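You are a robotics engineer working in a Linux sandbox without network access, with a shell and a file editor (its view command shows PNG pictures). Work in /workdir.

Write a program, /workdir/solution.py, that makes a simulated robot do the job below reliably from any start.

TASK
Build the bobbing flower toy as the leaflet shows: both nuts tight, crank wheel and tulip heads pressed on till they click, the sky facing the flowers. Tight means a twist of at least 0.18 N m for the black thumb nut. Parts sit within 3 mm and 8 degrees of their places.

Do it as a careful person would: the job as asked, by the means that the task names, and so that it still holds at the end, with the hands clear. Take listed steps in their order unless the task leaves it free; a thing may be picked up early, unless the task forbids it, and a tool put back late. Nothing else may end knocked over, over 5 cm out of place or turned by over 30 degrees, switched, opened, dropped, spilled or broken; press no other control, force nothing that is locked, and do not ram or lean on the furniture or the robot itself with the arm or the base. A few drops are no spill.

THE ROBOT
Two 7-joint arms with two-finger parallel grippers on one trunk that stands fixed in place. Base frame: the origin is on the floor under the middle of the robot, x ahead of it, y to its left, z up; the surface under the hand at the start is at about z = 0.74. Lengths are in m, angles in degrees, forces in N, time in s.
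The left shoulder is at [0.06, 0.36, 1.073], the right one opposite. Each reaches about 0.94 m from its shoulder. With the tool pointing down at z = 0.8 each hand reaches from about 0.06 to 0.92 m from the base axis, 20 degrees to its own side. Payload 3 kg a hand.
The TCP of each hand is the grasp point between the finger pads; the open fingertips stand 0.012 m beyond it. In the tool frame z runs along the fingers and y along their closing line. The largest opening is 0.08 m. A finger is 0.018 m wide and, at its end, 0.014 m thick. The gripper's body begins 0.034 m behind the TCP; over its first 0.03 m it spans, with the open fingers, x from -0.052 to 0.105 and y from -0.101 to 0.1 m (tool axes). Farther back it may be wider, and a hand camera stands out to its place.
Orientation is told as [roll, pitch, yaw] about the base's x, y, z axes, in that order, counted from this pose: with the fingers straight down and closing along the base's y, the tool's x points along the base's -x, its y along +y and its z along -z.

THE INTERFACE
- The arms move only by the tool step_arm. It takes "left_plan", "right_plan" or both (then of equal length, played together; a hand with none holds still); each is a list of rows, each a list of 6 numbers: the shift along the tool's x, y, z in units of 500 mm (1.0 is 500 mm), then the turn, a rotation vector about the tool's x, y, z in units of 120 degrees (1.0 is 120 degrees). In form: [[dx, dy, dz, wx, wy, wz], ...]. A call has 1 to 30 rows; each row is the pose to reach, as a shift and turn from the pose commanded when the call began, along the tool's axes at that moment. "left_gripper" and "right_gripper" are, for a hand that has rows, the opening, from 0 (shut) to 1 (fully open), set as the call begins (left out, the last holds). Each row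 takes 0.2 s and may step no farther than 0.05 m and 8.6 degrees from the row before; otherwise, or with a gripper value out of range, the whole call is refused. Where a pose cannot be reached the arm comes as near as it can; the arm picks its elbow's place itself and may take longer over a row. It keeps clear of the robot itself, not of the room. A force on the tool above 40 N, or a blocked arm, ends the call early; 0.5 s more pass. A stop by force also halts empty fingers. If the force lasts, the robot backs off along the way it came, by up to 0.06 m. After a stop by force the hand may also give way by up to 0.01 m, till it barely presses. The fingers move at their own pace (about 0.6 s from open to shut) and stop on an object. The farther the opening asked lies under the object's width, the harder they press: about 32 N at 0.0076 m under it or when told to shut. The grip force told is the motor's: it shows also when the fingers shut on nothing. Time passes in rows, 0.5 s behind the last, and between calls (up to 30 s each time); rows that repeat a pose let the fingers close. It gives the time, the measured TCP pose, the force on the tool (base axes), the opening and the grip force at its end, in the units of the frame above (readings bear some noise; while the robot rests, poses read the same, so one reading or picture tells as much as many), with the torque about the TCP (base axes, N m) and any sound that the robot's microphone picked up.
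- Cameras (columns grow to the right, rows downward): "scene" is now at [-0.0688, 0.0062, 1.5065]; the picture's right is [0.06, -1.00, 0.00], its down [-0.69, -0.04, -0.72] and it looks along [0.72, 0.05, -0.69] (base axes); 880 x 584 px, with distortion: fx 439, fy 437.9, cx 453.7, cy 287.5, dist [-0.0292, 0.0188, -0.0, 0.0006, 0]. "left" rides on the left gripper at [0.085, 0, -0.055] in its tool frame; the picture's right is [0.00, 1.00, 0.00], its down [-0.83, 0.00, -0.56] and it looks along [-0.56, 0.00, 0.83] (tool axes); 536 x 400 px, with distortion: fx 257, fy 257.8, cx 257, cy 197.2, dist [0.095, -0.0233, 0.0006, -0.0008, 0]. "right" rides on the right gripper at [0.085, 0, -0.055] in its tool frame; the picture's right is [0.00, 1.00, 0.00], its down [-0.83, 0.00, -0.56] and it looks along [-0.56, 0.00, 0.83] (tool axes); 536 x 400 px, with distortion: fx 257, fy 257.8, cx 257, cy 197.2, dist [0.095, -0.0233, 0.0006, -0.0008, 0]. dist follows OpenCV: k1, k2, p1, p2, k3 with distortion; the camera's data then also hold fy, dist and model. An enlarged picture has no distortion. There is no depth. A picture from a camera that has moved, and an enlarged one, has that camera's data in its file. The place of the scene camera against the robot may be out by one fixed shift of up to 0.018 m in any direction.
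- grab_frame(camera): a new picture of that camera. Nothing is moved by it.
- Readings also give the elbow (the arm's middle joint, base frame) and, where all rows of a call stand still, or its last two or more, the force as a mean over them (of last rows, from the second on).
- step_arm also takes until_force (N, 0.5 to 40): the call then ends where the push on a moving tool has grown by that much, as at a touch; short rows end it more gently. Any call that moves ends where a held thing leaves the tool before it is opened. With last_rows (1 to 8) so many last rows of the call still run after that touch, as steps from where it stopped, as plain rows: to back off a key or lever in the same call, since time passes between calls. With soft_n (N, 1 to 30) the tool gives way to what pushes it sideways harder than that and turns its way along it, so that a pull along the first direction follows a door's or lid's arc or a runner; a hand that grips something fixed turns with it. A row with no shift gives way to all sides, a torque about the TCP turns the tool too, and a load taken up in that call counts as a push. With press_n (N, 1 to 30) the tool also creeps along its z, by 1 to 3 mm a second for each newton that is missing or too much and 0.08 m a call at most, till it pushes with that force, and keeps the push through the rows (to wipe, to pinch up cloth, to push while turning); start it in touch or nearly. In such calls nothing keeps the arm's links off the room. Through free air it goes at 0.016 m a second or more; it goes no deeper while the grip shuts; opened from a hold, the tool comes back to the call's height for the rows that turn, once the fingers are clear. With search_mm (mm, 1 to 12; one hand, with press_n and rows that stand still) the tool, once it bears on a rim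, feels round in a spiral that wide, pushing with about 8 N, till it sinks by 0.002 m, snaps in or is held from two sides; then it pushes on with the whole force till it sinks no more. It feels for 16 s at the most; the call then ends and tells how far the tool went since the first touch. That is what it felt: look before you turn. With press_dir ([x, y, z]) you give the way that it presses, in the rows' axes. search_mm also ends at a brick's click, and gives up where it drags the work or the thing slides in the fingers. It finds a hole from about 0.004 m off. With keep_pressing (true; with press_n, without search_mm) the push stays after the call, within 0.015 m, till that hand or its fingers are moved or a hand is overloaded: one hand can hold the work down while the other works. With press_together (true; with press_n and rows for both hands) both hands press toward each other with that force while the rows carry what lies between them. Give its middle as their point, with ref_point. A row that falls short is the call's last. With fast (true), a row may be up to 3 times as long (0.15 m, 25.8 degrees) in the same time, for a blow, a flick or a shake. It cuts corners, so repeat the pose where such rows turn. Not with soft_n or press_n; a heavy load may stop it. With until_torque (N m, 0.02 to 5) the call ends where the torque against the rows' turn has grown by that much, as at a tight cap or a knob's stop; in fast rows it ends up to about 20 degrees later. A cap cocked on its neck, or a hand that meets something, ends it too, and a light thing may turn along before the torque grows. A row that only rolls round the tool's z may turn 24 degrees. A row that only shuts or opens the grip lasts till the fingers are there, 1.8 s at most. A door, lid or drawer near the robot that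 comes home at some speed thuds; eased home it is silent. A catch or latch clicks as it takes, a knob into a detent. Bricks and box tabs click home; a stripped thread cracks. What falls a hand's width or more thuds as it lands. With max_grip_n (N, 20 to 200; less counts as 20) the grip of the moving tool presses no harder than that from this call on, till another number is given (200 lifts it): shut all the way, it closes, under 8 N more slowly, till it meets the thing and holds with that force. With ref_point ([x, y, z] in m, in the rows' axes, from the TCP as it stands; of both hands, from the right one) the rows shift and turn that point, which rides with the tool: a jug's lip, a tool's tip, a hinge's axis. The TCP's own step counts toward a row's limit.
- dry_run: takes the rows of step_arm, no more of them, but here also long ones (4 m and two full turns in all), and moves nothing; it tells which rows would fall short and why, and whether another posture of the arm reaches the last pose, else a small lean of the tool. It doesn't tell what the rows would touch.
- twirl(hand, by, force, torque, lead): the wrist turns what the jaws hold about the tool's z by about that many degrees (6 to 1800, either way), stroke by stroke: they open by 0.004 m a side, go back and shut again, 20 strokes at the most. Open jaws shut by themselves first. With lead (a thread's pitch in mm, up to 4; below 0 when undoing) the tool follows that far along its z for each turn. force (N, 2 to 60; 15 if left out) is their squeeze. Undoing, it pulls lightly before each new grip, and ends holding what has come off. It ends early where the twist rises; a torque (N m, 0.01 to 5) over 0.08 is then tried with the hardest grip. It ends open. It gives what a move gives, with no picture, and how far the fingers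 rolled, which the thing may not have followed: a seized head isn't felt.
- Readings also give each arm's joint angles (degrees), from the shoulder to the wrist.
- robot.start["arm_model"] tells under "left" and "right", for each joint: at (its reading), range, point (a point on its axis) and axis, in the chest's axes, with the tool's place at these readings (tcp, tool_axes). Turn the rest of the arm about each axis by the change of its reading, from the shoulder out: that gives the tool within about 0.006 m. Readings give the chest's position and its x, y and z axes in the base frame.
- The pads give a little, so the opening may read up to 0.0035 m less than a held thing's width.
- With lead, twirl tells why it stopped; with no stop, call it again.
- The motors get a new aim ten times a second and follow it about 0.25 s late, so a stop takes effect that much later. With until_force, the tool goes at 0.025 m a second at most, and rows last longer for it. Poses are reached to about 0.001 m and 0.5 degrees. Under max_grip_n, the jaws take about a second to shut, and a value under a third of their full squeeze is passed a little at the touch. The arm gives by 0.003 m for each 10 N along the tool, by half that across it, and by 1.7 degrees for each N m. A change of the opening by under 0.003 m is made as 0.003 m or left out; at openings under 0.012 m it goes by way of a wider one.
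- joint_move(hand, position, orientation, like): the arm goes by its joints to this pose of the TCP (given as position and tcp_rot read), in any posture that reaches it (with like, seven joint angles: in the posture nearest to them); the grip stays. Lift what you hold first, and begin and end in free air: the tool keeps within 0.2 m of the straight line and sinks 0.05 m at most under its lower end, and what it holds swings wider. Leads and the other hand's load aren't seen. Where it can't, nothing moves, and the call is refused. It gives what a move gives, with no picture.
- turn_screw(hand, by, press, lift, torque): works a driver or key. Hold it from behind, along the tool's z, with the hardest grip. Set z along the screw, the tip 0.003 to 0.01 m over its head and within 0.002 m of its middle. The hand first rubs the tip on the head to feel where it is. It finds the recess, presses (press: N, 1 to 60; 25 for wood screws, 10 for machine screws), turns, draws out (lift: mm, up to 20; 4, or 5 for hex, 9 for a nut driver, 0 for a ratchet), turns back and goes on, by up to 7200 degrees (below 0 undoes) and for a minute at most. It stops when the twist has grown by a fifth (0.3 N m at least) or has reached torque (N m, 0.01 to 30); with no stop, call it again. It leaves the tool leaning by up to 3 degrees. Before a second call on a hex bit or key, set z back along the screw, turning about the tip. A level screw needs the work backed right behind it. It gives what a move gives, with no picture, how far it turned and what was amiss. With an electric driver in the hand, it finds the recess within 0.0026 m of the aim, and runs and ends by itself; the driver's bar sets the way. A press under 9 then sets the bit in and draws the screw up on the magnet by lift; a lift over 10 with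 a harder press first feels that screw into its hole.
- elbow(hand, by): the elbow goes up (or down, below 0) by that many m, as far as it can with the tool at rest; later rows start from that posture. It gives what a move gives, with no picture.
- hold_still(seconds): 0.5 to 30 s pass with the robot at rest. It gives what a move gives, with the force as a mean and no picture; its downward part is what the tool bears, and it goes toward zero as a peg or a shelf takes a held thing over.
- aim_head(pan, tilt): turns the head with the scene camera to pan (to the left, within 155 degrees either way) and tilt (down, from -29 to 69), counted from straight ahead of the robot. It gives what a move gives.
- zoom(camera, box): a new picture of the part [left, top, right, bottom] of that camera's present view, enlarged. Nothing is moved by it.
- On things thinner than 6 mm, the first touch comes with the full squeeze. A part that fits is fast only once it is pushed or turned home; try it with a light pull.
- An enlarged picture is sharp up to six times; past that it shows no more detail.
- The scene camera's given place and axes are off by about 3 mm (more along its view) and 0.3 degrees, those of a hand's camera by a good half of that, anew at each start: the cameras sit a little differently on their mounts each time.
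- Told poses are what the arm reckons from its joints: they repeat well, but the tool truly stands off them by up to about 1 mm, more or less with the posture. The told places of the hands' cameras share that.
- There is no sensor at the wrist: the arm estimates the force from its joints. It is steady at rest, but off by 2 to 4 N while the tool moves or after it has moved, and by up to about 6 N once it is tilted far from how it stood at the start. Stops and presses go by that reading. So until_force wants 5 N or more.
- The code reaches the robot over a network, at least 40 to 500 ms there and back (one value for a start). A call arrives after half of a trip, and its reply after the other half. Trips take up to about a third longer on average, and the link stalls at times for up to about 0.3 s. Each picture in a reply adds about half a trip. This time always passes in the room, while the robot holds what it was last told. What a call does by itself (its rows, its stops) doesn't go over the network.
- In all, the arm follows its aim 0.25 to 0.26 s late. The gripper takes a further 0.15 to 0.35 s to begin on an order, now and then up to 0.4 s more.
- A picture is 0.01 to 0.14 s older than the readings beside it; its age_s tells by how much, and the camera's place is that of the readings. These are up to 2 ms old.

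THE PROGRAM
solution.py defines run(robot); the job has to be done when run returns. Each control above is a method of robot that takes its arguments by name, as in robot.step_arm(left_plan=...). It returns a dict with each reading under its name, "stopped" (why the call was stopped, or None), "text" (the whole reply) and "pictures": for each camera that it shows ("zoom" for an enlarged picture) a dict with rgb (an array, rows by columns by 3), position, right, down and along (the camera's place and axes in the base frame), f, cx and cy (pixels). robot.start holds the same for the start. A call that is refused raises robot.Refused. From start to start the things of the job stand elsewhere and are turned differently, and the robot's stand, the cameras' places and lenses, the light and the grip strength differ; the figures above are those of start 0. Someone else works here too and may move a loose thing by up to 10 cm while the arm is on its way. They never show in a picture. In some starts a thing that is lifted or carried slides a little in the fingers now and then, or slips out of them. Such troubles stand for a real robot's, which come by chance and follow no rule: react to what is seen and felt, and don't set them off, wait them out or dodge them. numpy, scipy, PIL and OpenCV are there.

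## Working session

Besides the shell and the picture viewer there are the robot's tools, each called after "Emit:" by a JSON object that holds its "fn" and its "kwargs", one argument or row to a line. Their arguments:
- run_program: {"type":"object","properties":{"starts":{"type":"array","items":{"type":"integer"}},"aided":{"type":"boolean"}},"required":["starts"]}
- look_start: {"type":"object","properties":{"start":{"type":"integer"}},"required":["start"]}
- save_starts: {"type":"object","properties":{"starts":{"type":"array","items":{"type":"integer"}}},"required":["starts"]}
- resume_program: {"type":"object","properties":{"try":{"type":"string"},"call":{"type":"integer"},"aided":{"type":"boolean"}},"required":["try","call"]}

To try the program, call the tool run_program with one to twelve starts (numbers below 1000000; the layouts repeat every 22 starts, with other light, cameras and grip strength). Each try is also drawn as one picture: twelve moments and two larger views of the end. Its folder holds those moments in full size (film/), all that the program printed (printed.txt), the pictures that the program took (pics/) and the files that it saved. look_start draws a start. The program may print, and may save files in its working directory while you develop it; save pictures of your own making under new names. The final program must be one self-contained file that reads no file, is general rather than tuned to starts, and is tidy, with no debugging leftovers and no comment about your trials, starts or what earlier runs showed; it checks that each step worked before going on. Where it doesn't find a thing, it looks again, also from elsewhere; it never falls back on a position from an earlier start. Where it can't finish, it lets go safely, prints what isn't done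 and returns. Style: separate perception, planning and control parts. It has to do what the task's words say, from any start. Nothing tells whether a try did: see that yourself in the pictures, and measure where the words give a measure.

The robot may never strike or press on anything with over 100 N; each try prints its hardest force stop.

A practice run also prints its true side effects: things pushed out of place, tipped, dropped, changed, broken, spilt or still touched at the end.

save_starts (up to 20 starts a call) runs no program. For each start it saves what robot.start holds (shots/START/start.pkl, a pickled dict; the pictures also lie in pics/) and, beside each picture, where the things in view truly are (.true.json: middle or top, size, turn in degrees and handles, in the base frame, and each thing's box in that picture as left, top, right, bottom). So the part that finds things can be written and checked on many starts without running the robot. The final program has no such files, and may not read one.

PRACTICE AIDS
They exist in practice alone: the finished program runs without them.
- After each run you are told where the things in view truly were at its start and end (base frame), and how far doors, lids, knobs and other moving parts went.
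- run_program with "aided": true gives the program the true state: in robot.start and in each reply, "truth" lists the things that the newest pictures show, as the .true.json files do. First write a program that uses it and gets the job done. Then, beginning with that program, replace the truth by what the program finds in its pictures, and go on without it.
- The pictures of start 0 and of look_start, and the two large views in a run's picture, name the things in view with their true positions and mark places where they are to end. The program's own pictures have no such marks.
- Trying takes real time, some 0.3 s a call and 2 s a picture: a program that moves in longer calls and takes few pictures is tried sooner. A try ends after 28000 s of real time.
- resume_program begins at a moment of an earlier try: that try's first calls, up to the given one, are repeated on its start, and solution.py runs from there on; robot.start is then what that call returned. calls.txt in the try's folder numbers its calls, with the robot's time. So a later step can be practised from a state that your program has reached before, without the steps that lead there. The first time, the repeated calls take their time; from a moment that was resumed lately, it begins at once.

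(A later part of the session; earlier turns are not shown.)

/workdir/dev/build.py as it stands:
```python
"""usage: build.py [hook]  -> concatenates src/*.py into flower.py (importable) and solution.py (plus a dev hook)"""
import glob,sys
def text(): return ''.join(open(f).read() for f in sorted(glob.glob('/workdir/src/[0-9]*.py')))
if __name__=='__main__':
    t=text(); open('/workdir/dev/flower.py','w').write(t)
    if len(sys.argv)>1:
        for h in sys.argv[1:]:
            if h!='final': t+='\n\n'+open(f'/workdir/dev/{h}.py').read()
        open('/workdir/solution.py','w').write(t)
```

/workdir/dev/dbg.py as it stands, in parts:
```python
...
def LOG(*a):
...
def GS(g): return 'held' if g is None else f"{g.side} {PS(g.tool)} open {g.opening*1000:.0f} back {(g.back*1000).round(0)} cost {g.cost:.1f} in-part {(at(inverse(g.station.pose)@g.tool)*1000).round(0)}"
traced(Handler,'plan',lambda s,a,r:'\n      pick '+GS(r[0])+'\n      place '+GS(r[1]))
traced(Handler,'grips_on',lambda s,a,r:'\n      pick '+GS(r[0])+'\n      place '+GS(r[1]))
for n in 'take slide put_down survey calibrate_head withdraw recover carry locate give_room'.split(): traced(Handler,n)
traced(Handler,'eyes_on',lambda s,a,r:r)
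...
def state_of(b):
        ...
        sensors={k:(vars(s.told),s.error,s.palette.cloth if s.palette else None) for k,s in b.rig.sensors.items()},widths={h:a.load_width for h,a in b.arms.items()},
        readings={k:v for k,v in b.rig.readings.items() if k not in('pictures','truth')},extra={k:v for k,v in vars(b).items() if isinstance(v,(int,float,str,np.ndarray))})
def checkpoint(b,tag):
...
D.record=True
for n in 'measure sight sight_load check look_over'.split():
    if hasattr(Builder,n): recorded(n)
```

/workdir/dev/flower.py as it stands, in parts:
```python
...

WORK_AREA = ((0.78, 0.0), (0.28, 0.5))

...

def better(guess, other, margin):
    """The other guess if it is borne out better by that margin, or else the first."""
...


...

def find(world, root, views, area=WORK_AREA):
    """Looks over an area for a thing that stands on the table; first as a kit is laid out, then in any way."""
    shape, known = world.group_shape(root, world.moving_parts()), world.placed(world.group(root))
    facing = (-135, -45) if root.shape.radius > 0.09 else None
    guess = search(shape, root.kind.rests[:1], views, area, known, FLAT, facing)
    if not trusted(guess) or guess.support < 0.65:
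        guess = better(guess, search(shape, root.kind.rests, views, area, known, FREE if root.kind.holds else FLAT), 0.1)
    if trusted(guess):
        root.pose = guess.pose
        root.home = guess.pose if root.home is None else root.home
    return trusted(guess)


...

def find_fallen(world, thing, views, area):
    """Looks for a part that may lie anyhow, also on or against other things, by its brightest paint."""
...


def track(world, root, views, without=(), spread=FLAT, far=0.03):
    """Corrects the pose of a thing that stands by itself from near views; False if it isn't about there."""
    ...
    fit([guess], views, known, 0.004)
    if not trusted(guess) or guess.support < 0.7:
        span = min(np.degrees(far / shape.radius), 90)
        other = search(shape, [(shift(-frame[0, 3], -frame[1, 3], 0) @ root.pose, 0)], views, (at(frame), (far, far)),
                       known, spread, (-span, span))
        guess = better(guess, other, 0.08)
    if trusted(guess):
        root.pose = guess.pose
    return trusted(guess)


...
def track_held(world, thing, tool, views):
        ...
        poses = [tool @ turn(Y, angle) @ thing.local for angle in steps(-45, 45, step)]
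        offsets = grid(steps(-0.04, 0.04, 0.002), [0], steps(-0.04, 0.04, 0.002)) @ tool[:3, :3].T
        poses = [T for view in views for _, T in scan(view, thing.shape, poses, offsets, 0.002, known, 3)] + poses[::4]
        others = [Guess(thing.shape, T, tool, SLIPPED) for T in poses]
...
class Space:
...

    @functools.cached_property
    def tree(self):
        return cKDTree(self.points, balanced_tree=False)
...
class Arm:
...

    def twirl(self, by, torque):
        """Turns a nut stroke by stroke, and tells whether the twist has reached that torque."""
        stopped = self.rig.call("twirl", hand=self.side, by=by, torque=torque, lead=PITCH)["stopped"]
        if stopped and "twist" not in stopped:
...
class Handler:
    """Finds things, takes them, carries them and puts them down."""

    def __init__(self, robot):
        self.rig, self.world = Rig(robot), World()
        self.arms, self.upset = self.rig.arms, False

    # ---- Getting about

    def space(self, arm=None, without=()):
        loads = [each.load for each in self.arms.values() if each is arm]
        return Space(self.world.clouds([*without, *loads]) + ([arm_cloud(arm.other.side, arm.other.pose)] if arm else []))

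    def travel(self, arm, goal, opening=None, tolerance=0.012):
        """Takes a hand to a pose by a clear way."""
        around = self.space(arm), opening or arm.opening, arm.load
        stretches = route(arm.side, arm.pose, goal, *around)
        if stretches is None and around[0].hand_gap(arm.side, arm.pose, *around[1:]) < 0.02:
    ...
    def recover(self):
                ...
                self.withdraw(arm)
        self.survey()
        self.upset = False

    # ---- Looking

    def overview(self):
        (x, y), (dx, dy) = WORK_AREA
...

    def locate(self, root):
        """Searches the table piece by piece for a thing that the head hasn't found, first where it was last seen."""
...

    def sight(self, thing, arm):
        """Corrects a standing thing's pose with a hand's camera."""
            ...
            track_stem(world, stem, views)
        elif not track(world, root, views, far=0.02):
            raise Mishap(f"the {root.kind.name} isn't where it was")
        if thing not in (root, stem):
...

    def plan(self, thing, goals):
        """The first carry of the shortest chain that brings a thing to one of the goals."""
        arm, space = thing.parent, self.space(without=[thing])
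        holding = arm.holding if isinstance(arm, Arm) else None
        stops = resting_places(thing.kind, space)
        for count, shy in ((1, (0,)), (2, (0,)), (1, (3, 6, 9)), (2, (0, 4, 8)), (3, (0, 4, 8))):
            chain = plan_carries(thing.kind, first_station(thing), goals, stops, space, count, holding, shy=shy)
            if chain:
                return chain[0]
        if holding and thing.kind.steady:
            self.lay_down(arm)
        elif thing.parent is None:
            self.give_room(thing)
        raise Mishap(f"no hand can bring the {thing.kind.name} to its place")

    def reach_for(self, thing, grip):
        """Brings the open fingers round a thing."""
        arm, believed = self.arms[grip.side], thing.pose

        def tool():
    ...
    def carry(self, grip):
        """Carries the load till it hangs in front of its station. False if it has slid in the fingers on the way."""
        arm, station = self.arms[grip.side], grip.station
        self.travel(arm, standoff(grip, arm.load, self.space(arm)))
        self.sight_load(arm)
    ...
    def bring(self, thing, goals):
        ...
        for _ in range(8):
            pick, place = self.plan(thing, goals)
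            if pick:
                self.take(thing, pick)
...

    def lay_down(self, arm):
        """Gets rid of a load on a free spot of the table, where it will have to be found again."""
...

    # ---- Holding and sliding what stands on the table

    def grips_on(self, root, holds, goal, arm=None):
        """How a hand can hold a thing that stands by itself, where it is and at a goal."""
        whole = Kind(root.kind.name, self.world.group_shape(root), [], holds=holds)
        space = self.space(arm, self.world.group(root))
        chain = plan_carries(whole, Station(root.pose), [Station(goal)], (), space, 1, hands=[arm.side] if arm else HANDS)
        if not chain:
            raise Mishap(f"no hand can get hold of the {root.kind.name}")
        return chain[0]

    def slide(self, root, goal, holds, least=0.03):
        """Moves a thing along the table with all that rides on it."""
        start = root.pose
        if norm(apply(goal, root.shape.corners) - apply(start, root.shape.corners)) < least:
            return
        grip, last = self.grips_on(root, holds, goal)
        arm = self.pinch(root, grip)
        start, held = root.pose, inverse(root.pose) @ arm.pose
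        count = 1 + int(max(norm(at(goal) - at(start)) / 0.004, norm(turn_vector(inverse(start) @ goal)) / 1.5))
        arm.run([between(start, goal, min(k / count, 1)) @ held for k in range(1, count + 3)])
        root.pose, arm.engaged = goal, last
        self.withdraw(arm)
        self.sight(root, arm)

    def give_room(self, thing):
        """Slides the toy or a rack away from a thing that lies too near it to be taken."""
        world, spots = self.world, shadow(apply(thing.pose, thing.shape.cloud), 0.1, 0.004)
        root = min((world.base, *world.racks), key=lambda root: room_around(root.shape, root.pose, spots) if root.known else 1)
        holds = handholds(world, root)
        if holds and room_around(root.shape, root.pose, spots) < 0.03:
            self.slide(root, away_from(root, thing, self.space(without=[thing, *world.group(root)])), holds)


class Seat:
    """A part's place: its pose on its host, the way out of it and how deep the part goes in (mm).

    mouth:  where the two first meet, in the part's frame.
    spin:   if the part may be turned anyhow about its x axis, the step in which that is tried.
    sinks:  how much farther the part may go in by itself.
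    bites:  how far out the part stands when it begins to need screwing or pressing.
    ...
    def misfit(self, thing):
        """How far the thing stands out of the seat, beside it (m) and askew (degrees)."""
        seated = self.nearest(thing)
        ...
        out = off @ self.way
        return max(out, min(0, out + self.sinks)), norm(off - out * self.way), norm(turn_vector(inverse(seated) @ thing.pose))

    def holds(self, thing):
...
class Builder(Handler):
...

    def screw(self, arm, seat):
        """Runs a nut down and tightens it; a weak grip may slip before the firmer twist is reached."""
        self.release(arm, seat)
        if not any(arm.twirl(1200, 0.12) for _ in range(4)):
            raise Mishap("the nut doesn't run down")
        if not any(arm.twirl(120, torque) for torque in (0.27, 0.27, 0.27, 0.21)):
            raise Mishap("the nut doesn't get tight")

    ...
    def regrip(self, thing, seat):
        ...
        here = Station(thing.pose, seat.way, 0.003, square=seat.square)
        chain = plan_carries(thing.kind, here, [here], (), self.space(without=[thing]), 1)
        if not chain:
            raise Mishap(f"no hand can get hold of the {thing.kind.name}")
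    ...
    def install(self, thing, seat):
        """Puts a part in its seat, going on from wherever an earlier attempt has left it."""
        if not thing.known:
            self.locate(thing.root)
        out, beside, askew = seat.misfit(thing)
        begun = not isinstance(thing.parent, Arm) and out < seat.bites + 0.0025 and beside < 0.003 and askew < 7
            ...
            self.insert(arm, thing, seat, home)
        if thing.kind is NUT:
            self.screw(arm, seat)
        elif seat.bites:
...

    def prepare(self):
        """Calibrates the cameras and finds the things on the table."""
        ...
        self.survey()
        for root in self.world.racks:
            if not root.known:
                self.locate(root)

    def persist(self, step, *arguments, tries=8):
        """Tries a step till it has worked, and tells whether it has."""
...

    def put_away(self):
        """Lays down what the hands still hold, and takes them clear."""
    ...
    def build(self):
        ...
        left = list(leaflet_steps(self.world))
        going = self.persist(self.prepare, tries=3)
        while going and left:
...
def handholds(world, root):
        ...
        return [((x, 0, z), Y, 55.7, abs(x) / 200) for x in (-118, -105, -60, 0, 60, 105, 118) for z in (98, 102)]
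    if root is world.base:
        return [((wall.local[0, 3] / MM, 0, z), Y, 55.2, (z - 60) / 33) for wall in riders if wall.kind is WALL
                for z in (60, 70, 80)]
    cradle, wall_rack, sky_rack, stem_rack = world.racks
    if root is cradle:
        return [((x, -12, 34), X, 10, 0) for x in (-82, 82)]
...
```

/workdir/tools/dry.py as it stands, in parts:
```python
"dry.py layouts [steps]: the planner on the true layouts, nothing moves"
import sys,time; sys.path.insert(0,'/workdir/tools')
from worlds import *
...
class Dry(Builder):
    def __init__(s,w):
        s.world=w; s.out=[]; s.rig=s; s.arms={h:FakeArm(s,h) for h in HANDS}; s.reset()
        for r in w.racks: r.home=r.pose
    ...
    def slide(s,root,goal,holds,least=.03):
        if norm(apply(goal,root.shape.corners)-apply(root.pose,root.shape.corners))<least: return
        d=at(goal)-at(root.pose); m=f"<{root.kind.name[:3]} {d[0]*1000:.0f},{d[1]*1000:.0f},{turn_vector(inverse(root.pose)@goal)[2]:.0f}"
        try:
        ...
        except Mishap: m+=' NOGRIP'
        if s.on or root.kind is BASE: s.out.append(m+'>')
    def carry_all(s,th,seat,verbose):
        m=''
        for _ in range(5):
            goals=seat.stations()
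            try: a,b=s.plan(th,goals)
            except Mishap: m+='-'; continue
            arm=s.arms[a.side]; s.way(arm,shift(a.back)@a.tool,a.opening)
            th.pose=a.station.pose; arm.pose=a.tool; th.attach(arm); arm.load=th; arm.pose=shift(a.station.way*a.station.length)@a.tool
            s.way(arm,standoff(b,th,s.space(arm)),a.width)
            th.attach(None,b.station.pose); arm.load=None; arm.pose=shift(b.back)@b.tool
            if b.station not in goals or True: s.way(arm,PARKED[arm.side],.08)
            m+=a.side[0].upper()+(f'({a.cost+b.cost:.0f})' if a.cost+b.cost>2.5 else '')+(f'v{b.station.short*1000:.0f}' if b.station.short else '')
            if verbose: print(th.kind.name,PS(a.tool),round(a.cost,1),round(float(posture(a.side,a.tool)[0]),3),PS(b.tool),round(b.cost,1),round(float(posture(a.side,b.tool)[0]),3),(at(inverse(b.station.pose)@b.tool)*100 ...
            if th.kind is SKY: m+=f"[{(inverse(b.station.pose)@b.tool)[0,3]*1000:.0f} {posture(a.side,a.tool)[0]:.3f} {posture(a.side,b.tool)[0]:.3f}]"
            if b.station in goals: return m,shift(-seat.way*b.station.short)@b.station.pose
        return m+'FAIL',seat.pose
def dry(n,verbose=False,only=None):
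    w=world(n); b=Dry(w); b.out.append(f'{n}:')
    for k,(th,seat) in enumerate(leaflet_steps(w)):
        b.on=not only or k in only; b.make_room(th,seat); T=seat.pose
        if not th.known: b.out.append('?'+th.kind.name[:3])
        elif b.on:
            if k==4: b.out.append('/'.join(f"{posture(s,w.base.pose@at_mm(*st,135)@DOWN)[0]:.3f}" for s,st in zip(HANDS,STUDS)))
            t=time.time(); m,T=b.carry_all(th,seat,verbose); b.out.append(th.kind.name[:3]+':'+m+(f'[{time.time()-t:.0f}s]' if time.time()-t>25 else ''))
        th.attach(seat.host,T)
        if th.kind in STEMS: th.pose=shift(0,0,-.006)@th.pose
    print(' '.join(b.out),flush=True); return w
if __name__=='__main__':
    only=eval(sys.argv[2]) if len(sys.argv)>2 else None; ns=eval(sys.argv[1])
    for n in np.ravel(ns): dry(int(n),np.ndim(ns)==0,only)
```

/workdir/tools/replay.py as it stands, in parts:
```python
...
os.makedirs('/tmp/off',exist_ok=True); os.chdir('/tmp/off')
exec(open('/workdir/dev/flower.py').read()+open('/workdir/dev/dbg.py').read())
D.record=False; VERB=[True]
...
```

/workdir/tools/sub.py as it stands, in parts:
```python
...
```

```bash
cd /workdir && grep -n "def base_shape" -A 22 src/20_shapes.py; grep -n "STUDS =" -B2 -A3 src/20_shapes.py; cat tools/worlds.py | head -40; grep -n "class Palette" -A 40 src/30_vision.py
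```

```text
126:def base_shape():
127-    mouths = [rectangle(12.5, 40.8, (115 * side, 0)) for side in SIDES]
128-    mouths += [rectangle(60.8, 6.7, (30, -50)), rectangle(90.8, 6.7, (0, 52)), circle(4.15, 12, (-85, -48))]
129-    studs = [lathe([(3, 20), (3, 85), (3, 115.5), (1.8, 117), (0, 117)], [PLAIN, WHITE, WHITE, WHITE],
130-                   at_mm(*stud, 0), 12) for stud in STUDS]
131-    return Shape(prism(rectangle(289.6, 131.6, rounding=5), 0, 20, WOOD), *studs,
132-                 *[inlay(mouth, 19.1, DARK) for mouth in mouths])
133-
134-
135-def wall_shape():
136-    prong = np.array([(5.8, 48.6), (27.6, 48.6), (27.6, 85.6), (9.2, 85.6), (5.8, 80)])
137-    outlines = [rectangle(55.2, 34.2, (0, 31.5)), rectangle(39.2, 14, (0, 7.4)), prong, prong[::-1] * (-1, 1)]
138-    return Shape(*[prism(outline, -6, 6, [BLUE, WOOD, BLUE], ALONG_X) for outline in outlines])
139-
140-
141-def camshaft_shape():
142-    shaft = lathe([(0, -126.5), (4, -126.5), (5, -125.5), (5, 139.5), (4, 140.5), (0, 140.5)], WOOD, ALONG_X, 16)
143-    collars = [lathe([(0, -2.1), (8.7, -2.1), (8.7, 2.1), (0, 2.1)], WOOD, at_mm(105.6 * side, 0, 0) @ ALONG_X, 16)
144-               for side in SIDES]
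145-    cams = [lathe([(0, -8.1), (16.1, -8.1), (16.9, -7.3), (16.9, 7.3), (16.1, 8.1), (0, 8.1)], ORANGE,
146-                  turn(X, -120 * k) @ at_mm(52 * k, 0, 5) @ ALONG_X) for k in (-1, 0, 1)]
147-    return Shape(shaft, *collars, *cams)
148-
"Builds World poses of all 22 layouts from the saved truth (tulips and leaflet from the start picture)."
import sys,pickle,json; sys.path.insert(0,'/workdir/dev')
from flower import *
def make(n):
    st=pickle.load(open(f'/workdir/shots/{n}/start.pkl','rb')); p=st['pictures']['scene']; TR={}
    for c in('scene','left','right'):
        for t in json.load(open(f'/workdir/shots/{n}/pics/000_{c}.true.json'))['things']:
            if not any(np.allclose(t['centre'],u['centre']) for u in TR.get(t['name'],[])): TR.setdefault(t['name'],[]).append(t)
    w=World(); P=lambda t,yaw=None:shift(*t['centre'][:2],TABLE)@turn(Z,t['yaw'] if yaw is None else yaw)
    K=np.array([[p['f'],0,p['cx']],[0,p.get('fy',p['f']),p['cy']],[0,0,1]]); K2=np.array([[2*p['f'],0,2*p['cx']],[0,2*p['f'],2*p['cy']],[0,0,1]])
    m=cv2.initUndistortRectifyMap(K,np.array(p['dist']),None,K2,(1760,1168),cv2.CV_32FC1); q=dict(rgb=cv2.remap(p['rgb'],*m,cv2.INTER_CUBIC),f=K2[0,0],cx=K2[0,2],cy=K2[1,2])
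    v=View(q,'scene',Sensor(p).told,.015,[],None); px=v.project(grid(steps(.53,.95,.015),steps(-.55,.55,.015),[TABLE]))[0]; v.palette=Palette(v.colours(px[v.shows(px)][None])[0])
    w.base.pose=P(TR['crank toy base'][0]); w.of_kind(DECK)[0].pose=P(TR['green deck'][0])
    g=search(DECK.shape,DECK.rests[:1],[v],(at(w.of_kind(DECK)[0].pose),(.03,.03)),[],(10,10,.01,.1,.1,10),(-110,-70)); v.slack=1e-4
    g=search(DECK.shape,DECK.rests[:1],[v],(at(w.of_kind(DECK)[0].pose),(.03,.03)),[],(10,10,.01,.1,.1,10),(-110,-70)); v.origin+=at(w.of_kind(DECK)[0].pose)-at(g.pose)
    c=TR['camshaft'][0]; w.racks[0].pose=P(c,c['yaw']-180)@at_mm(-7,0,0)
    W=max(TR['blue side wall'],key=lambda t:t['centre'][1]); w.racks[1].pose=P(W)@at_mm(59 if len(TR['blue side wall'])>1 else 30,0,0)
    w.racks[2].pose=P(TR['sky board'][0])@at_mm(0,-35,0)
    for name,u in(('red toadstool',-69),('long green stem',-23),('short green stem',23),('medium green stem',69)):
        if name in TR: w.racks[3].pose=P(TR[name][0])@at_mm(-u,0,0)
    for k,name in((NUT,'black thumb nut'),(LEAF,'leaf pair')):
        for th,t in zip(w.of_kind(k),TR.get(name,[])): th.pose=P(t)
    for th in w.things:
        if not th.known and th.parent is None:
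            g=search(th.shape,th.kind.rests[:1],[v],WORK_AREA,w.placed(),FLAT,(-110,-70) if th is w.leaflet else None)
            if g and g.support>.35: th.pose=g.pose
    print(n,[t.kind.name for t in w.things if not t.known],flush=True)
    return [t.local if t.parent is None else None for t in w.things]
def world(n):
    w=World()
    for t,T in zip(w.things,pickle.load(open('/workdir/dev/worlds.pkl','rb'))[n]):
        if t.parent is None: t.local=T
    return w
if __name__=='__main__': pickle.dump({n:make(n) for n in range(22)},open('/workdir/dev/worlds.pkl','wb'))
7:class Palette:
8-    """Tells for each colour how likely it is to be each of the paints, after balancing on the table's colour."""
9-
10-    BALANCED_CLOTH = np.array([82.0, 100.0, 116.0])
11-    # paint: (log red over green, log blue over green, log brightness over the table's), their spreads and, if rare, a weight
12-    SAMPLES = [
13-        (CLOTH, (-0.17, 0.125, -0.2), (0.05, 0.05, 0.55)),
14-        (WOOD, (0.22, -0.32, -0.35), (0.08, 0.075, 0.42)),
15-        (DARK, (-0.03, 0.03, -1.15), (0.08, 0.08, 0.36)),
16-        (DARK, (0.24, -0.33, -1.75), (0.13, 0.15, 0.4)),
17-        (DARK, (0.0, 0.0, -0.3), (0.06, 0.06, 0.4), 0.6),
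18-        (GREEN, (-0.64, -0.6, -0.6), (0.11, 0.11, 0.45)),
19-        (LIME, (-0.51, -0.83, -0.45), (0.07, 0.15, 0.45)),
20-        (LIME, (-0.37, -0.72, -0.35), (0.06, 0.1, 0.45)),
21-        (BLUE, (-0.36, 0.57, -0.75), (0.2, 0.13, 0.5)),
22-        (ORANGE, (0.63, -0.89, -0.35), (0.1, 0.24, 0.45)),
23-        (RED, (0.95, -0.04, -0.6), (0.2, 0.1, 0.55)),
24-        (YELLOW, (0.13, -1.25, -0.1), (0.07, 0.33, 0.4)),
25-        (PURPLE, (0.4, 0.75, -0.5), (0.12, 0.13, 0.45)),
26-        (WHITE, (-0.01, -0.01, 0.05), (0.055, 0.055, 0.42)),
27-        (AZURE, (-0.36, 0.22, 0.1), (0.06, 0.05, 0.4)),
28-    ]
29-    GLOSSY = (GREEN, LIME, ORANGE, RED, YELLOW, PURPLE)
30-    SHEENS = ((0.5, 0.2), (1.4, 0.1))   # how much white light may lie over a glossy paint, and how often
31-
32-    def __init__(self, samples):
33-        """The samples are colours from around the table top, which is the commonest tint among them."""
34-        tints = self.features(samples)[:, :2]
35-        alike = np.linalg.norm(tints[:, None] - tints[None], axis=2) < 0.05
36-        cloth = self.cloth = np.median(samples[alike[alike.sum(axis=1).argmax()]], axis=0)
37-        levels = np.arange(64) * 4 + 1.5
38-        colours = np.stack(np.meshgrid(levels, levels, levels, indexing="ij"), axis=-1).reshape(-1, 3)
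39-        features = self.features(colours * (self.BALANCED_CLOTH / cloth))
40-        odds = np.zeros((PLAIN + 1, len(colours)), np.float32)
41-        for paint, *sample in self.SAMPLES:
42-            for mean, spread, weight in self.variants(paint, *sample):
43-                far = (((features - mean) / spread) ** 2).sum(axis=1)
44-                odds[paint] += weight * (1 + far / 10) ** -6.5 / np.prod(spread)
45-        self.table = odds / (odds.sum(axis=0) + 0.02)
46-
47-    def variants(self, paint, mean, spread, weight=1):
```

```bash
cd /workdir && cat > /tmp/e2.py <<'EOF'
import sys; sys.path.insert(0,'/workdir/tools')
from sub import *

# ---------------- world
between('35','def find_fallen(','def track(world','''def search_fallen(world, thing, views, area):
    """The best guess of a part that may lie anyhow, also on or against other things, found by its brightest paint."""
    shape, known, (centre, half) = thing.shape, world.placed([thing]), area
    amounts = np.bincount(shape.paint, shape.areas, PLAIN + 1)
    paint = (amounts * [1e-3 if paint in (WOOD, WHITE) else paint != PLAIN for paint in range(PLAIN + 1)]).argmax()
    heart = np.average(shape.centre, axis=0, weights=shape.areas * (shape.paint == paint))
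    points = grid(*[steps(c - h, c + h, 0.005) for c, h in zip(centre, half)], steps(TABLE + 0.004, TABLE + 0.16, 0.005))
    if world.leaflet.known:
        points = points[apply(inverse(world.leaflet.pose @ turn(X, -30)), points)[:, 1] < -0.012]
    blur = float(np.clip(shape.radius / 9, 0.002, 0.008))
    turns, best = attitudes(thing.kind, 9 if thing.kind in STEMS else 18), None
    for spot in itertools.islice(patches(views, paint, points, known, 1.3 * shape.radius), 3):
        guesses = []
        for view in sorted(views, key=lambda view: -paint_map(view, paint, known, 4)[
                tuple(np.clip(view.project(spot)[0], 0, view.size - 1).astype(int)[::-1])])[:2]:
            offsets = grid(*[steps(-4 * blur, 4 * blur, blur)] * 2) @ view.axes[:2]
            poses = [shift(spot) @ T @ shift(-heart) for T in turns]
            guesses += [Guess(shape, T, shift(spot), FREE) for _, T in scan(view, shape, poses, offsets, blur, known)]
        best = better(best, best_fit(guesses, views, known, 2.5 * blur), 0)
        if convincing(best):
            break
    return best


def find_anyhow(world, root, views, area, likely):
    """Looks for a thing in views from several sides: at likely poses, then resting on the table, then lying anyhow."""
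    shape, known = world.group_shape(root, world.moving_parts()), world.placed(world.group(root))
    spread = FREE if root.kind.holds else FLAT
    guess = best_fit([Guess(shape, T, shift(apply(T, shape.middle)), spread) for T in likely], views, known, 0.005)
    if not convincing(guess) and root.kind.holds and len(views) > 1:
        guess = better(guess, search_fallen(world, root, views, area), 0)
    for k, view in enumerate(views[:2]):
        if not convincing(guess):
            guess = better(guess, search(shape, root.kind.rests, [view, *views[:k], *views[k + 1:]], area, known, spread), 0)
    return settle(root, guess)


''')
sub('35',
('''def better(guess, other, margin):''','''def convincing(guess):
    return trusted(guess) and guess.support > 0.8


def better(guess, other, margin):'''),
('''def find(world, root, views, area=WORK_AREA):
    """Looks over an area for a thing that stands on the table; first as a kit is laid out, then in any way."""
''','''def settle(root, guess):
    """Takes a guess for a thing's pose if it can be trusted, and tells whether it can."""
    if trusted(guess):
        root.pose = guess.pose
        root.home = guess.pose if root.home is None else root.home
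    return trusted(guess)


def find(world, root, views):
    """Looks for a thing that stands on the table; first as a kit is laid out, then in any way."""
'''),
('''views, area, known, FLAT, facing)''','''views, WORK_AREA, known, FLAT, facing)'''),
('''search(shape, root.kind.rests, views, area, known, FREE if root.kind.holds else FLAT), 0.1)
    if trusted(guess):
        root.pose = guess.pose
        root.home = guess.pose if root.home is None else root.home
    return trusted(guess)
''','''search(shape, root.kind.rests, views, WORK_AREA, known, FREE if root.kind.holds else FLAT), 0.1)
    return settle(root, guess)
'''),
('''    if not trusted(guess) or guess.support < 0.7:
        span''','''    if not convincing(guess):
        span'''),
('''        guess = better(guess, other, 0.08)
    if trusted(guess):
        root.pose = guess.pose
    return trusted(guess)
''','''        guess = better(guess, other, 0.08)
    return settle(root, guess)
'''),
('''        offsets = grid(steps(-0.04, 0.04, 0.002), [0], steps(-0.04, 0.04, 0.002)) @ tool[:3, :3].T
''','''        slides = (0.04 + 0.15 * thing.shape.radius) * steps(-1, 1, 0.04)
        offsets = grid(slides, [0], slides) @ tool[:3, :3].T
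'''),
('WORK_AREA = ((0.78, 0.0), (0.28, 0.5))','WORK_AREA = ((0.78, 0.0), (0.28, 0.5))'),
)

# ---------------- planning
sub('50',
('''@functools.cache
def all_grasps(kind):''','''NO_GRASPS = (np.zeros((0, 4, 4)), np.zeros(0), np.zeros(0))


@functools.cache
def all_grasps(kind):'''))

# ---------------- control
sub('60',('''by=by, torque=torque, lead=PITCH)''','''by=by, force=force, torque=torque, lead=PITCH)'''),
('def twirl(self, by, torque):','def twirl(self, by, force, torque):'))

# ---------------- job
sub('70',
('''    """Finds things, takes them, carries them and puts them down."""

    def __init__(self, robot):
        self.rig, self.world = Rig(robot), World()
        self.arms, self.upset = self.rig.arms, False
''','''    """Finds things, takes them, carries them and puts them down.

    upset:     something has gone wrong, and the hands and the table have yet to be seen to.
    misplaced: the toy may stand where the next part can't be put in.
    failures:  the tool poses that were being aimed at when this step's attempts failed."""

    def __init__(self, robot):
        self.rig, self.world = Rig(robot), World()
        self.arms, self.upset, self.misplaced, self.aim, self.failures = self.rig.arms, False, False, None, []
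'''),
('''        return Space(self.world.clouds([*without, *loads]) + ([arm_cloud(arm.other.side, arm.other.pose)] if arm else []))
''','''        other_arm = [arm_cloud(arm.other.side, arm.other.pose)] if arm else []
        return Space(self.world.clouds([*without, *loads]) + other_arm, self.failures[1:])
'''),
('''        around = self.space(arm), opening or arm.opening, arm.load
''','''        around = self.space(arm), arm.opening if opening is None else opening, arm.load
'''),
('''        self.survey()
        self.upset = False
''','''        self.survey()
        self.upset = False
        for arm in self.arms.values():
            if arm.load and arm.load.doubts > 2 and arm.load.kind.steady:
                self.lay_down(arm)
'''),
('''        elif not track(world, root, views, far=0.02):
            raise''','''        elif not track(world, root, views, far=0.02 + 0.35 * root.shape.radius):
            if root.kind.holds:
                root.forget()
            raise'''),
('''        arm, believed = self.arms[grip.side], thing.pose
''','''        arm, believed, self.aim = self.arms[grip.side], thing.pose, grip.tool
'''),
('''        arm, station = self.arms[grip.side], grip.station
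        self.travel''','''        arm, station, self.aim = self.arms[grip.side], grip.station, grip.tool
        self.travel'''),
('''            pick, place = self.plan(thing, goals)
''','''            pick, place = self.plan(thing, goals)
'''),
('''        if not any(arm.twirl(1200, 0.12) for _ in range(4)):
            raise Mishap("the nut doesn't run down")
        if not any(arm.twirl(120, torque) for torque in (0.27, 0.27, 0.27, 0.21)):
''','''        if not any(arm.twirl(1200, 15, 0.12) for _ in range(4)):
            raise Mishap("the nut doesn't run down")
        nut.pose = seat.nearest(nut)
        if not any(arm.twirl(120, 60, torque) for torque in (0.27, 0.27, 0.27, 0.21)):
'''),
('def screw(self, arm, seat):','def screw(self, arm, nut, seat):'),
('self.screw(arm, seat)','self.screw(arm, thing, seat)'),
('''        return max(out, min(0, out + self.sinks)), norm(off - out * self.way), norm(turn_vector(inverse(seated) @ thing.pose))
''','''        askew = turn_vector(inverse(seated) @ thing.pose)[:2 if thing.kind is LEAF else 3]
        return max(out, min(0, out + self.sinks)), norm(off - out * self.way), norm(askew)
'''),
('''(m) and askew (degrees)."""''','''(m) and askew (degrees); leaves are turned later."""'''),
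('''        if not thing.known:
            self.locate(thing.root)
        out, beside''','''        self.locate(thing.root, [seat.pose])
        out, beside'''),
('''        for root in self.world.racks:
            if not root.known:
                self.locate(root)
''','''        for rack in self.world.racks:
            self.locate(rack)
'''),
)
between('70','    def locate(self, root):','    def sight(self, thing','''    def locate(self, root, likely=()):
        """Makes sure of a thing that is lost or hasn't been found: searches the table piece by piece from near by."""
        if root.known and not root.lost:
            return
        likely = [*likely, root.pose] if root.known else likely
        hints = [np.clip(point[:2], (0.6, -0.48), (0.85, 0.48)) for point in (root.middle if root.known else None, root.last_seen)
                 if point is not None]
        spots = grid((0.63, 0.83), (-0.12, 0.12, -0.36, 0.36))
        root.forget()
        searched = []
        for spot in hints + sorted(spots, key=lambda spot: norm(spot - hints[-1]) if hints else 0):
            if all(norm(spot - other) > 0.06 for other in searched):
                searched.append(spot)
                area = (spot, (0.14, 0.14))
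                near = [T for T in likely if norm(at(T)[:2] - spot) < 0.15]
                if find_anyhow(self.world, root, self.look_about(area), area, near):
                    root.lost = False
                    return
        raise Mishap(f"the {root.kind.name} can't be found")

''')
between('70','    def plan(self, thing, goals):','    def reach_for(','''    def plan(self, thing, goals):
        """The first carry of a chain that brings a thing to one of the goals, by the usual grasps if it can; or None."""
        kind, space = thing.kind, self.space(without=[thing])
        holding = thing.parent.holding if isinstance(thing.parent, Arm) else None
        for usual, direct in itertools.product((True, False), repeat=2):
            rests = kind.rests[:kind.steady if usual or not kind.steady else None]
            layers = [[first_station(thing)], *([] if direct else [resting_places(kind, rests, space)]), goals]
            chain = plan_carries(kind, grasps(kind.holds) if usual else all_grasps(kind), layers, space, holding)
            if chain:
                return chain[0]
        return None

''')
sub('70',('''            pick, place = self.plan(thing, goals)
''','''            carry = self.plan(thing, goals)
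            if carry is None:
                self.misplaced = True
                self.rescue(thing)
                raise Mishap(f"no hand can bring the {thing.kind.name} to its place as things stand")
            pick, place = carry
'''))
between('70','    def lay_down(self, arm):','class Seat:','''    # ---- Holding and sliding what stands on the table

    def grips_on(self, root, holds, goal, arm=None):
        """How a hand can hold a thing that stands by itself, where it is and at a goal."""
        whole = Kind(root.kind.name, self.world.group_shape(root), [])
        hands = [arm.side] if arm else [side for side in HANDS if not self.arms[side].load]
        space = self.space(arm, self.world.group(root))
        chain = holds and plan_carries(whole, grasps(holds), [[Station(root.pose)], [Station(goal)]], space, hands=hands)
        if not chain:
            raise Mishap(f"no hand can get hold of the {root.kind.name}")
        return chain[0]

    def slide(self, root, goal, holds, least=0.03):
        """Moves a thing along the table with all that rides on it, unless it stands there nearly; tells whether it has."""
        start = root.pose
        if norm(apply(goal, root.shape.corners) - apply(start, root.shape.corners)) < least:
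            return False
        grip, last = self.grips_on(root, holds, goal)
        arm = self.pinch(root, grip)
        start, held = root.pose, inverse(root.pose) @ arm.pose
        count = 1 + int(max(norm(at(goal) - at(start)) / 0.004, norm(turn_vector(inverse(start) @ goal)) / 1.5))
        arm.run([between(start, goal, min(k / count, 1)) @ held for k in range(1, count + 3)])
        root.pose, arm.engaged = goal, last
        self.withdraw(arm)
        self.sight(root, arm)
        return True

    # ---- Dealing with parts that have fallen or slid

    def lay_down(self, arm):
        """Gets rid of a load on a free spot of the table, by touch. It will have to be found again."""
        thing, space = arm.load, self.space(without=[arm.load])
        chain = plan_carries(thing.kind, NO_GRASPS, [[first_station(thing)], lowering_places(thing, space)], space, arm.holding)
        if not chain:
            raise Mishap(f"the {thing.kind.name} can't be laid down")
        grip = chain[0][1]
        self.travel(arm, shift(0, 0, 0.05) @ grip.tool)
        arm.engaged = grip
        arm.line(shift(0, 0, -0.002) @ grip.tool, 0.003, until_force=6)
        self.withdraw(arm)
        thing.forget()

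    def give_room(self, thing):
        """Slides the toy away from a part that lies close beside it, or round if the part lies on it; tells whether it has."""
        world, base = self.world, self.world.base
        space, toy = self.space(without=[thing, *world.group(base)]), world.group_shape(base, [thing]).cloud
        if room_around(base.shape, base.pose, thing.middle[None, :2]) < 0:
            thing.attach(base)
            return self.slide(base, presenting(thing, base.pose, toy, space), handholds(world, base))
        close = room_around(base.shape, base.pose, apply(thing.pose, thing.shape.cloud)[:, :2]) < 0.06
        return close and self.slide(base, away_from(thing, base.pose, space), handholds(world, base))

    def rake(self, thing):
        """Pushes a part to a handier place with shut fingers."""
        push = raking(thing, self.space(without=[thing]))
        if not push:
            raise Mishap(f"no hand gets at the {thing.kind.name}")
        side, self.aim, last = push
        arm = self.arms[side]
        self.park(arm.other)
        arm.set_opening(0)
        self.travel(arm, shift(0, 0, 0.035) @ self.aim)
        if arm.line(self.aim, 0.003, until_force=8):
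            thing.pose = last @ inverse(self.aim) @ thing.pose
            arm.line(last, 0.004, until_force=12)
        arm.line(shift(0, 0, 0.035) @ arm.pose, 0.006)
        self.travel(arm, PARKED[side], tolerance=0.15)
        arm.set_opening(WIDE_OPEN)

    def rescue(self, thing):
        """Gets a part that is out of its rack to lie in the open."""
        for _ in range(0 if thing.parent in self.world.racks else 4):
            if not isinstance(thing.parent, Arm):
                self.locate(thing)
                grip = rescuing_grip(thing, self.space(without=[thing]))
                if grip:
                    self.take(thing, grip)
            if isinstance(thing.parent, Arm):
                self.lay_down(thing.parent)
                return
            if not self.give_room(thing):
                self.rake(thing)
            thing.forget()


''')
sub('70',('''        chain = plan_carries(thing.kind, here, [here], (), self.space(without=[thing]), 1)
''','''        chain = plan_carries(thing.kind, grasps(thing.kind.holds), [[here], [here]], self.space(without=[thing]))
'''))
between('70','        if thing.kind is NUT:\n            slide(cradle','    def prepare(self)','''        finishing = thing.kind in (TOADSTOOL, FENCE, SKY)
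        if thing.kind is NUT:
            slide(cradle, giving_way, cradle, cradle.home)
        if thing.kind is NUT or (thing.kind is WALL and len(world.group(base)) > 1) or (self.misplaced and not finishing):
            slide(base, building_site, base.pose)
        if thing.kind is FENCE and thing.parent is sky_rack:
            slide(sky_rack, swung_in, sky_rack, base.pose, world.group_shape(base).cloud)
        if finishing and thing.known and thing.root is not base and not isinstance(thing.parent, Arm):
            slide(base, finishing_site, "right" if thing.kind is TOADSTOOL else "left", thing.kind, first_station(thing).pose,
                  seat.local, base.pose, world.group_shape(base).cloud)
        self.misplaced = False

''')
between('70','    def persist(self','    def put_away(','''    def persist(self, tries, step, *arguments):
        """Tries a step till it has worked, and tells whether it has."""
        for _ in range(tries):
            try:
                if self.upset:
                    self.recover()
                step(*arguments)
                return True
            except Mishap as mishap:
                print(f"Trouble: {mishap}.")
                self.upset, self.failures, self.aim = True, self.failures + [self.aim] * (self.aim is not None), None
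                for arm in self.arms.values():
                    if arm.load:
                        arm.load.doubts += 1
        return False

    def add(self, thing, seat):
        """Does one step of the leaflet, and tells whether it is done."""
        self.failures = []
        for _ in range(12):
            if not self.persist(2, lambda: self.locate(thing.root, [seat.pose])):
                return False
            self.persist(2, self.make_room, thing, seat)
            if self.persist(1, self.install, thing, seat):
                return True
        return False

''')
between('70','        going = self.persist(self.prepare',None,'''        going = self.persist(3, self.prepare)
        while going and left:
            thing, seat = left[0]
            if thing.kind is TOADSTOOL:
                for leaf in self.world.of_kind(LEAF):
                    self.persist(3, self.straighten, leaf)
            going = self.add(thing, seat)
            left = left[going:]
        self.persist(3, self.put_away)
        return [thing.kind.name for thing, _ in left]
''')
sub('80',('''    if root is world.base:
        return [((wall.local[0, 3] / MM, 0, z), Y, 55.2, (z - 60) / 33) for wall in riders if wall.kind is WALL
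                for z in (60, 70, 80)]
''','''    if root is world.base:
        walls = [wall.local[0, 3] / MM for wall in riders if wall.kind is WALL and at(wall.local)[2] < 0.01]
        return ([((x, 0, z), Y, 55.2, (z - 60) / 33) for x in walls for z in (60, 70, 80)]
                or [((*stud, z), T[:3, 1], 6, z / 100) for stud in STUDS for z in (90, 100) for T in spins(Z, 30)[:6]])
'''))
EOF
python /tmp/e2.py && python dev/build.py && grep -n "STUDS" src/20_shapes.py | head -3; grep -n "^def steps" -A6 src/10_geometry.py
```

```text
123:STUDS, PITCH = ((-92, -20), (92, 20)), 1.0
130:                   at_mm(*stud, 0), 12) for stud in STUDS]
153:    holes = [inlay(circle(3.3, 12, stud), 12, DARK) for stud in STUDS]
110:def steps(low, high, step):
111-    return np.linspace(low, high, int(round((high - low) / step)) + 1)
```

```bash
cd /workdir && cat > /tmp/e3.py <<'EOF'
import sys; sys.path.insert(0,'/workdir/tools')
from sub import *
sub('dev/dbg.py',
("""traced(Handler,'plan',lambda s,a,r:'\\n      pick '+GS(r[0])+'\\n      place '+GS(r[1]))""","""traced(Handler,'plan',lambda s,a,r:'\\n      pick '+GS(r[0])+'\\n      place '+GS(r[1]) if r else 'NONE')"""),
("for n in 'take slide put_down survey calibrate_head withdraw recover carry locate give_room'.split(): traced(Handler,n)",
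 """for n in 'take slide put_down survey calibrate_head withdraw recover carry give_room rake rescue lay_down look_about'.split(): traced(Handler,n)
_find_anyhow=find_anyhow
def find_anyhow(world,root,views,area,likely):
    t=time.time(); r=_find_anyhow(world,root,views,area,likely)
    LOG('find_anyhow',root.kind.name,np.round(area[0],2),r,(root.middle*1000).round(1) if r else '',('z-axis',root.pose[:3,2].round(2)) if r else '',f'{time.time()-t:.0f}s'); return r
_rescuing_grip=rescuing_grip
def rescuing_grip(thing,space):
    t=time.time(); r=_rescuing_grip(thing,space); LOG('rescuing_grip',GS(r) if r else None,f'{time.time()-t:.0f}s'); return r"""),
("extra={k:v for k,v in vars(b).items() if isinstance(v,(int,float,str,np.ndarray))})","extra={k:v for k,v in vars(b).items() if isinstance(v,(int,float,str))})"),
("for n in 'measure sight sight_load check look_over'.split():","for n in 'measure sight sight_load check'.split():"),
)
sub('tools/dry.py',
("s.world=w; s.out=[]; s.rig=s;","s.world=w; s.out=[]; s.failures=[]; s.misplaced=False; s.rig=s;"),
("<least: return\n","<least: return False\n"),
("""        if s.on or root.kind is BASE: s.out.append(m+'>')
""","""        if s.on or root.kind is BASE: s.out.append(m+'>')
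        if 'NOGRIP' in m: raise Mishap('nogrip')
        return True
    def locate(s,root,likely=()):
        if not root.known: root.pose=root.true; root.lost=False
    def take(s,th,a):
        arm=s.arms[a.side]; s.way(arm,shift(a.back)@a.tool,a.opening)
        th.pose=a.station.pose; arm.pose=a.tool; th.attach(arm); arm.load=th; arm.load_width=a.width; arm.pose=shift(a.station.way*a.station.length)@a.tool
        s.out.append(f'take({a.cost:.0f})' if s.rescuing else '')
    def lay_down(s,arm):
        th,space=arm.load,s.space(without=[arm.load])
        chain=plan_carries(th.kind,NO_GRASPS,[[first_station(th)],lowering_places(th,space)],space,arm.holding)
        if not chain: s.out.append('NOLAY'); raise Mishap('nolay')
        g=chain[0][1]; s.way(arm,shift(0,0,.05)@g.tool,g.width); T=g.station.pose
        centre,heights,_,_=toppling(th.kind); ups=DIRECTIONS.data; k=DIRECTIONS.query(T[2,:3])[1]; near=DIRECTIONS.query(ups,9)[1]
        for _ in range(200): k=near[k][heights[near[k]].argmin()]
        R=turn_onto(T[:3,:3]@ups[k],Z)@T; c=apply(T,centre); R=shift(c-apply(R,centre))@R
        R=shift(0,0,TABLE-apply(R,th.shape.quads.reshape(-1,3))[:,2].min())@R
        s.out.append(f'lay(tilt {angle_between(T[:3,:3]@ups[k],Z):.0f} z{R[2,2]:.1f})'); th.attach(None,R); arm.load=None; s.reset()
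    def rake(s,th):
        push=raking(th,s.space(without=[th]))
        if not push: s.out.append('NORAKE'); raise Mishap('norake')
        side,a,b=push; th.pose=b@inverse(a)@th.pose; s.out.append(f'rake{norm(at(a)-at(b))*1000:.0f}')
    rescuing=False
    def rescue(s,th):
        def forget(): th.true=th.pose; Thing.forget(th)
        th.forget=forget; s.rescuing=True
        try: Builder.rescue(s,th)
        finally: s.rescuing=False; s.locate(th)
"""),
("""            try: a,b=s.plan(th,goals)
            except Mishap: m+='-'; continue
            arm=s.arms[a.side]; s.way(arm,shift(a.back)@a.tool,a.opening)
            th.pose=a.station.pose; arm.pose=a.tool; th.attach(arm); arm.load=th; arm.pose=shift(a.station.way*a.station.length)@a.tool
""","""            c=s.plan(th,goals)
            if c is None:
                m+='-'; s.misplaced=True
                try: s.rescue(th)
                except Mishap: return m+'FAIL',seat.pose
                try: s.make_room(th,seat)
                except Mishap: pass
                continue
            a,b=c; arm=s.arms[a.side]; s.take(th,a)
"""),
("print(' '.join(b.out),flush=True)","print(' '.join(x for x in b.out if x),flush=True)"),
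("b.on=not only or k in only; b.make_room(th,seat); T=seat.pose","b.on=not only or k in only; T=seat.pose\n        try: b.make_room(th,seat)\n        except Mishap: pass\n        T=seat.pose"),
)
EOF
python /tmp/e3.py; python dev/build.py; export OMP_NUM_THREADS=1; (timeout 570 python tools/dry.py "[7,0,1,2,3,4,5,6,8,9,10]" > /tmp/d1.txt 2>&1 &  timeout 570 python tools/dry.py "[11,12,13,14,15,16,17,18,19,20,21]" > /tmp/d2.txt 2>&1; wait); cat /tmp/d1.txt /tmp/d2.txt
```

```text
Traceback (most recent call last):
  File "/workdir/tools/dry.py", line 89, in <module>
    for n in np.ravel(ns): dry(int(n),np.ndim(ns)==0,only)
                           ~~~^^^^^^^^^^^^^^^^^^^^^^^^^^^^
  File "/workdir/tools/dry.py", line 77, in dry
    try: b.make_room(th,seat)
         ~~~~~~~~~~~^^^^^^^^^
  File "/workdir/dev/flower.py", line 2545, in make_room
    slide(base, finishing_site, "right" if thing.kind is TOADSTOOL else "left", thing.kind, first_station(thing).pose,
    ~~~~~^^^^^^^^^^^^^^^^^^^^^^^^^^^^^^^^^^^^^^^^^^^^^^^^^^^^^^^^^^^^^^^^^^^^^^^^^^^^^^^^^^^^^^^^^^^^^^^^^^^^^^^^^^^^^
  File "/workdir/dev/flower.py", line 2535, in slide
    self.slide(root, chooser(*arguments, self.space(without=world.group(root))), handholds(world, root))
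                     ~~~~~~~^^^^^^^^^^^^^^^^^^^^^^^^^^^^^^^^^^^^^^^^^^^^^^^^^^^
  File "/workdir/dev/flower.py", line 1724, in finishing_site
    tools, (efforts,) = carrying_efforts(side, kind, start, slot, toy, poses)
                        ~~~~~~~~~~~~~~~~^^^^^^^^^^^^^^^^^^^^^^^^^^^^^^^^^^^^^
  File "/workdir/dev/flower.py", line 1702, in carrying_efforts
    costs += [tightness(min(space.gap(HAND_BOXES, T), space.gap(finger_boxes(widths[0] + 0.007), T))) if T[2, 2] < -0.3
numpy._core._exceptions._UFuncOutputCastingError: Cannot cast ufunc 'add' output from dtype('float64') to dtype('int64') with casting rule 'same_kind'
Traceback (most recent call last):
  File "/workdir/tools/dry.py", line 89, in <module>
    for n in np.ravel(ns): dry(int(n),np.ndim(ns)==0,only)
                           ~~~^^^^^^^^^^^^^^^^^^^^^^^^^^^^
  File "/workdir/tools/dry.py", line 77, in dry
    try: b.make_room(th,seat)
         ~~~~~~~~~~~^^^^^^^^^
  File "/workdir/dev/flower.py", line 2545, in make_room
    slide(base, finishing_site, "right" if thing.kind is TOADSTOOL else "left", thing.kind, first_station(thing).pose,
    ~~~~~^^^^^^^^^^^^^^^^^^^^^^^^^^^^^^^^^^^^^^^^^^^^^^^^^^^^^^^^^^^^^^^^^^^^^^^^^^^^^^^^^^^^^^^^^^^^^^^^^^^^^^^^^^^^^
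  File "/workdir/dev/flower.py", line 2535, in slide
    self.slide(root, chooser(*arguments, self.space(without=world.group(root))), handholds(world, root))
                     ~~~~~~~^^^^^^^^^^^^^^^^^^^^^^^^^^^^^^^^^^^^^^^^^^^^^^^^^^^
  File "/workdir/dev/flower.py", line 1724, in finishing_site
    tools, (efforts,) = carrying_efforts(side, kind, start, slot, toy, poses)
                        ~~~~~~~~~~~~~~~~^^^^^^^^^^^^^^^^^^^^^^^^^^^^^^^^^^^^^
  File "/workdir/dev/flower.py", line 1702, in carrying_efforts
    costs += [tightness(min(space.gap(HAND_BOXES, T), space.gap(finger_boxes(widths[0] + 0.007), T))) if T[2, 2] < -0.3
numpy._core._exceptions._UFuncOutputCastingError: Cannot cast ufunc 'add' output from dtype('float64') to dtype('int64') with casting rule 'same_kind'
```

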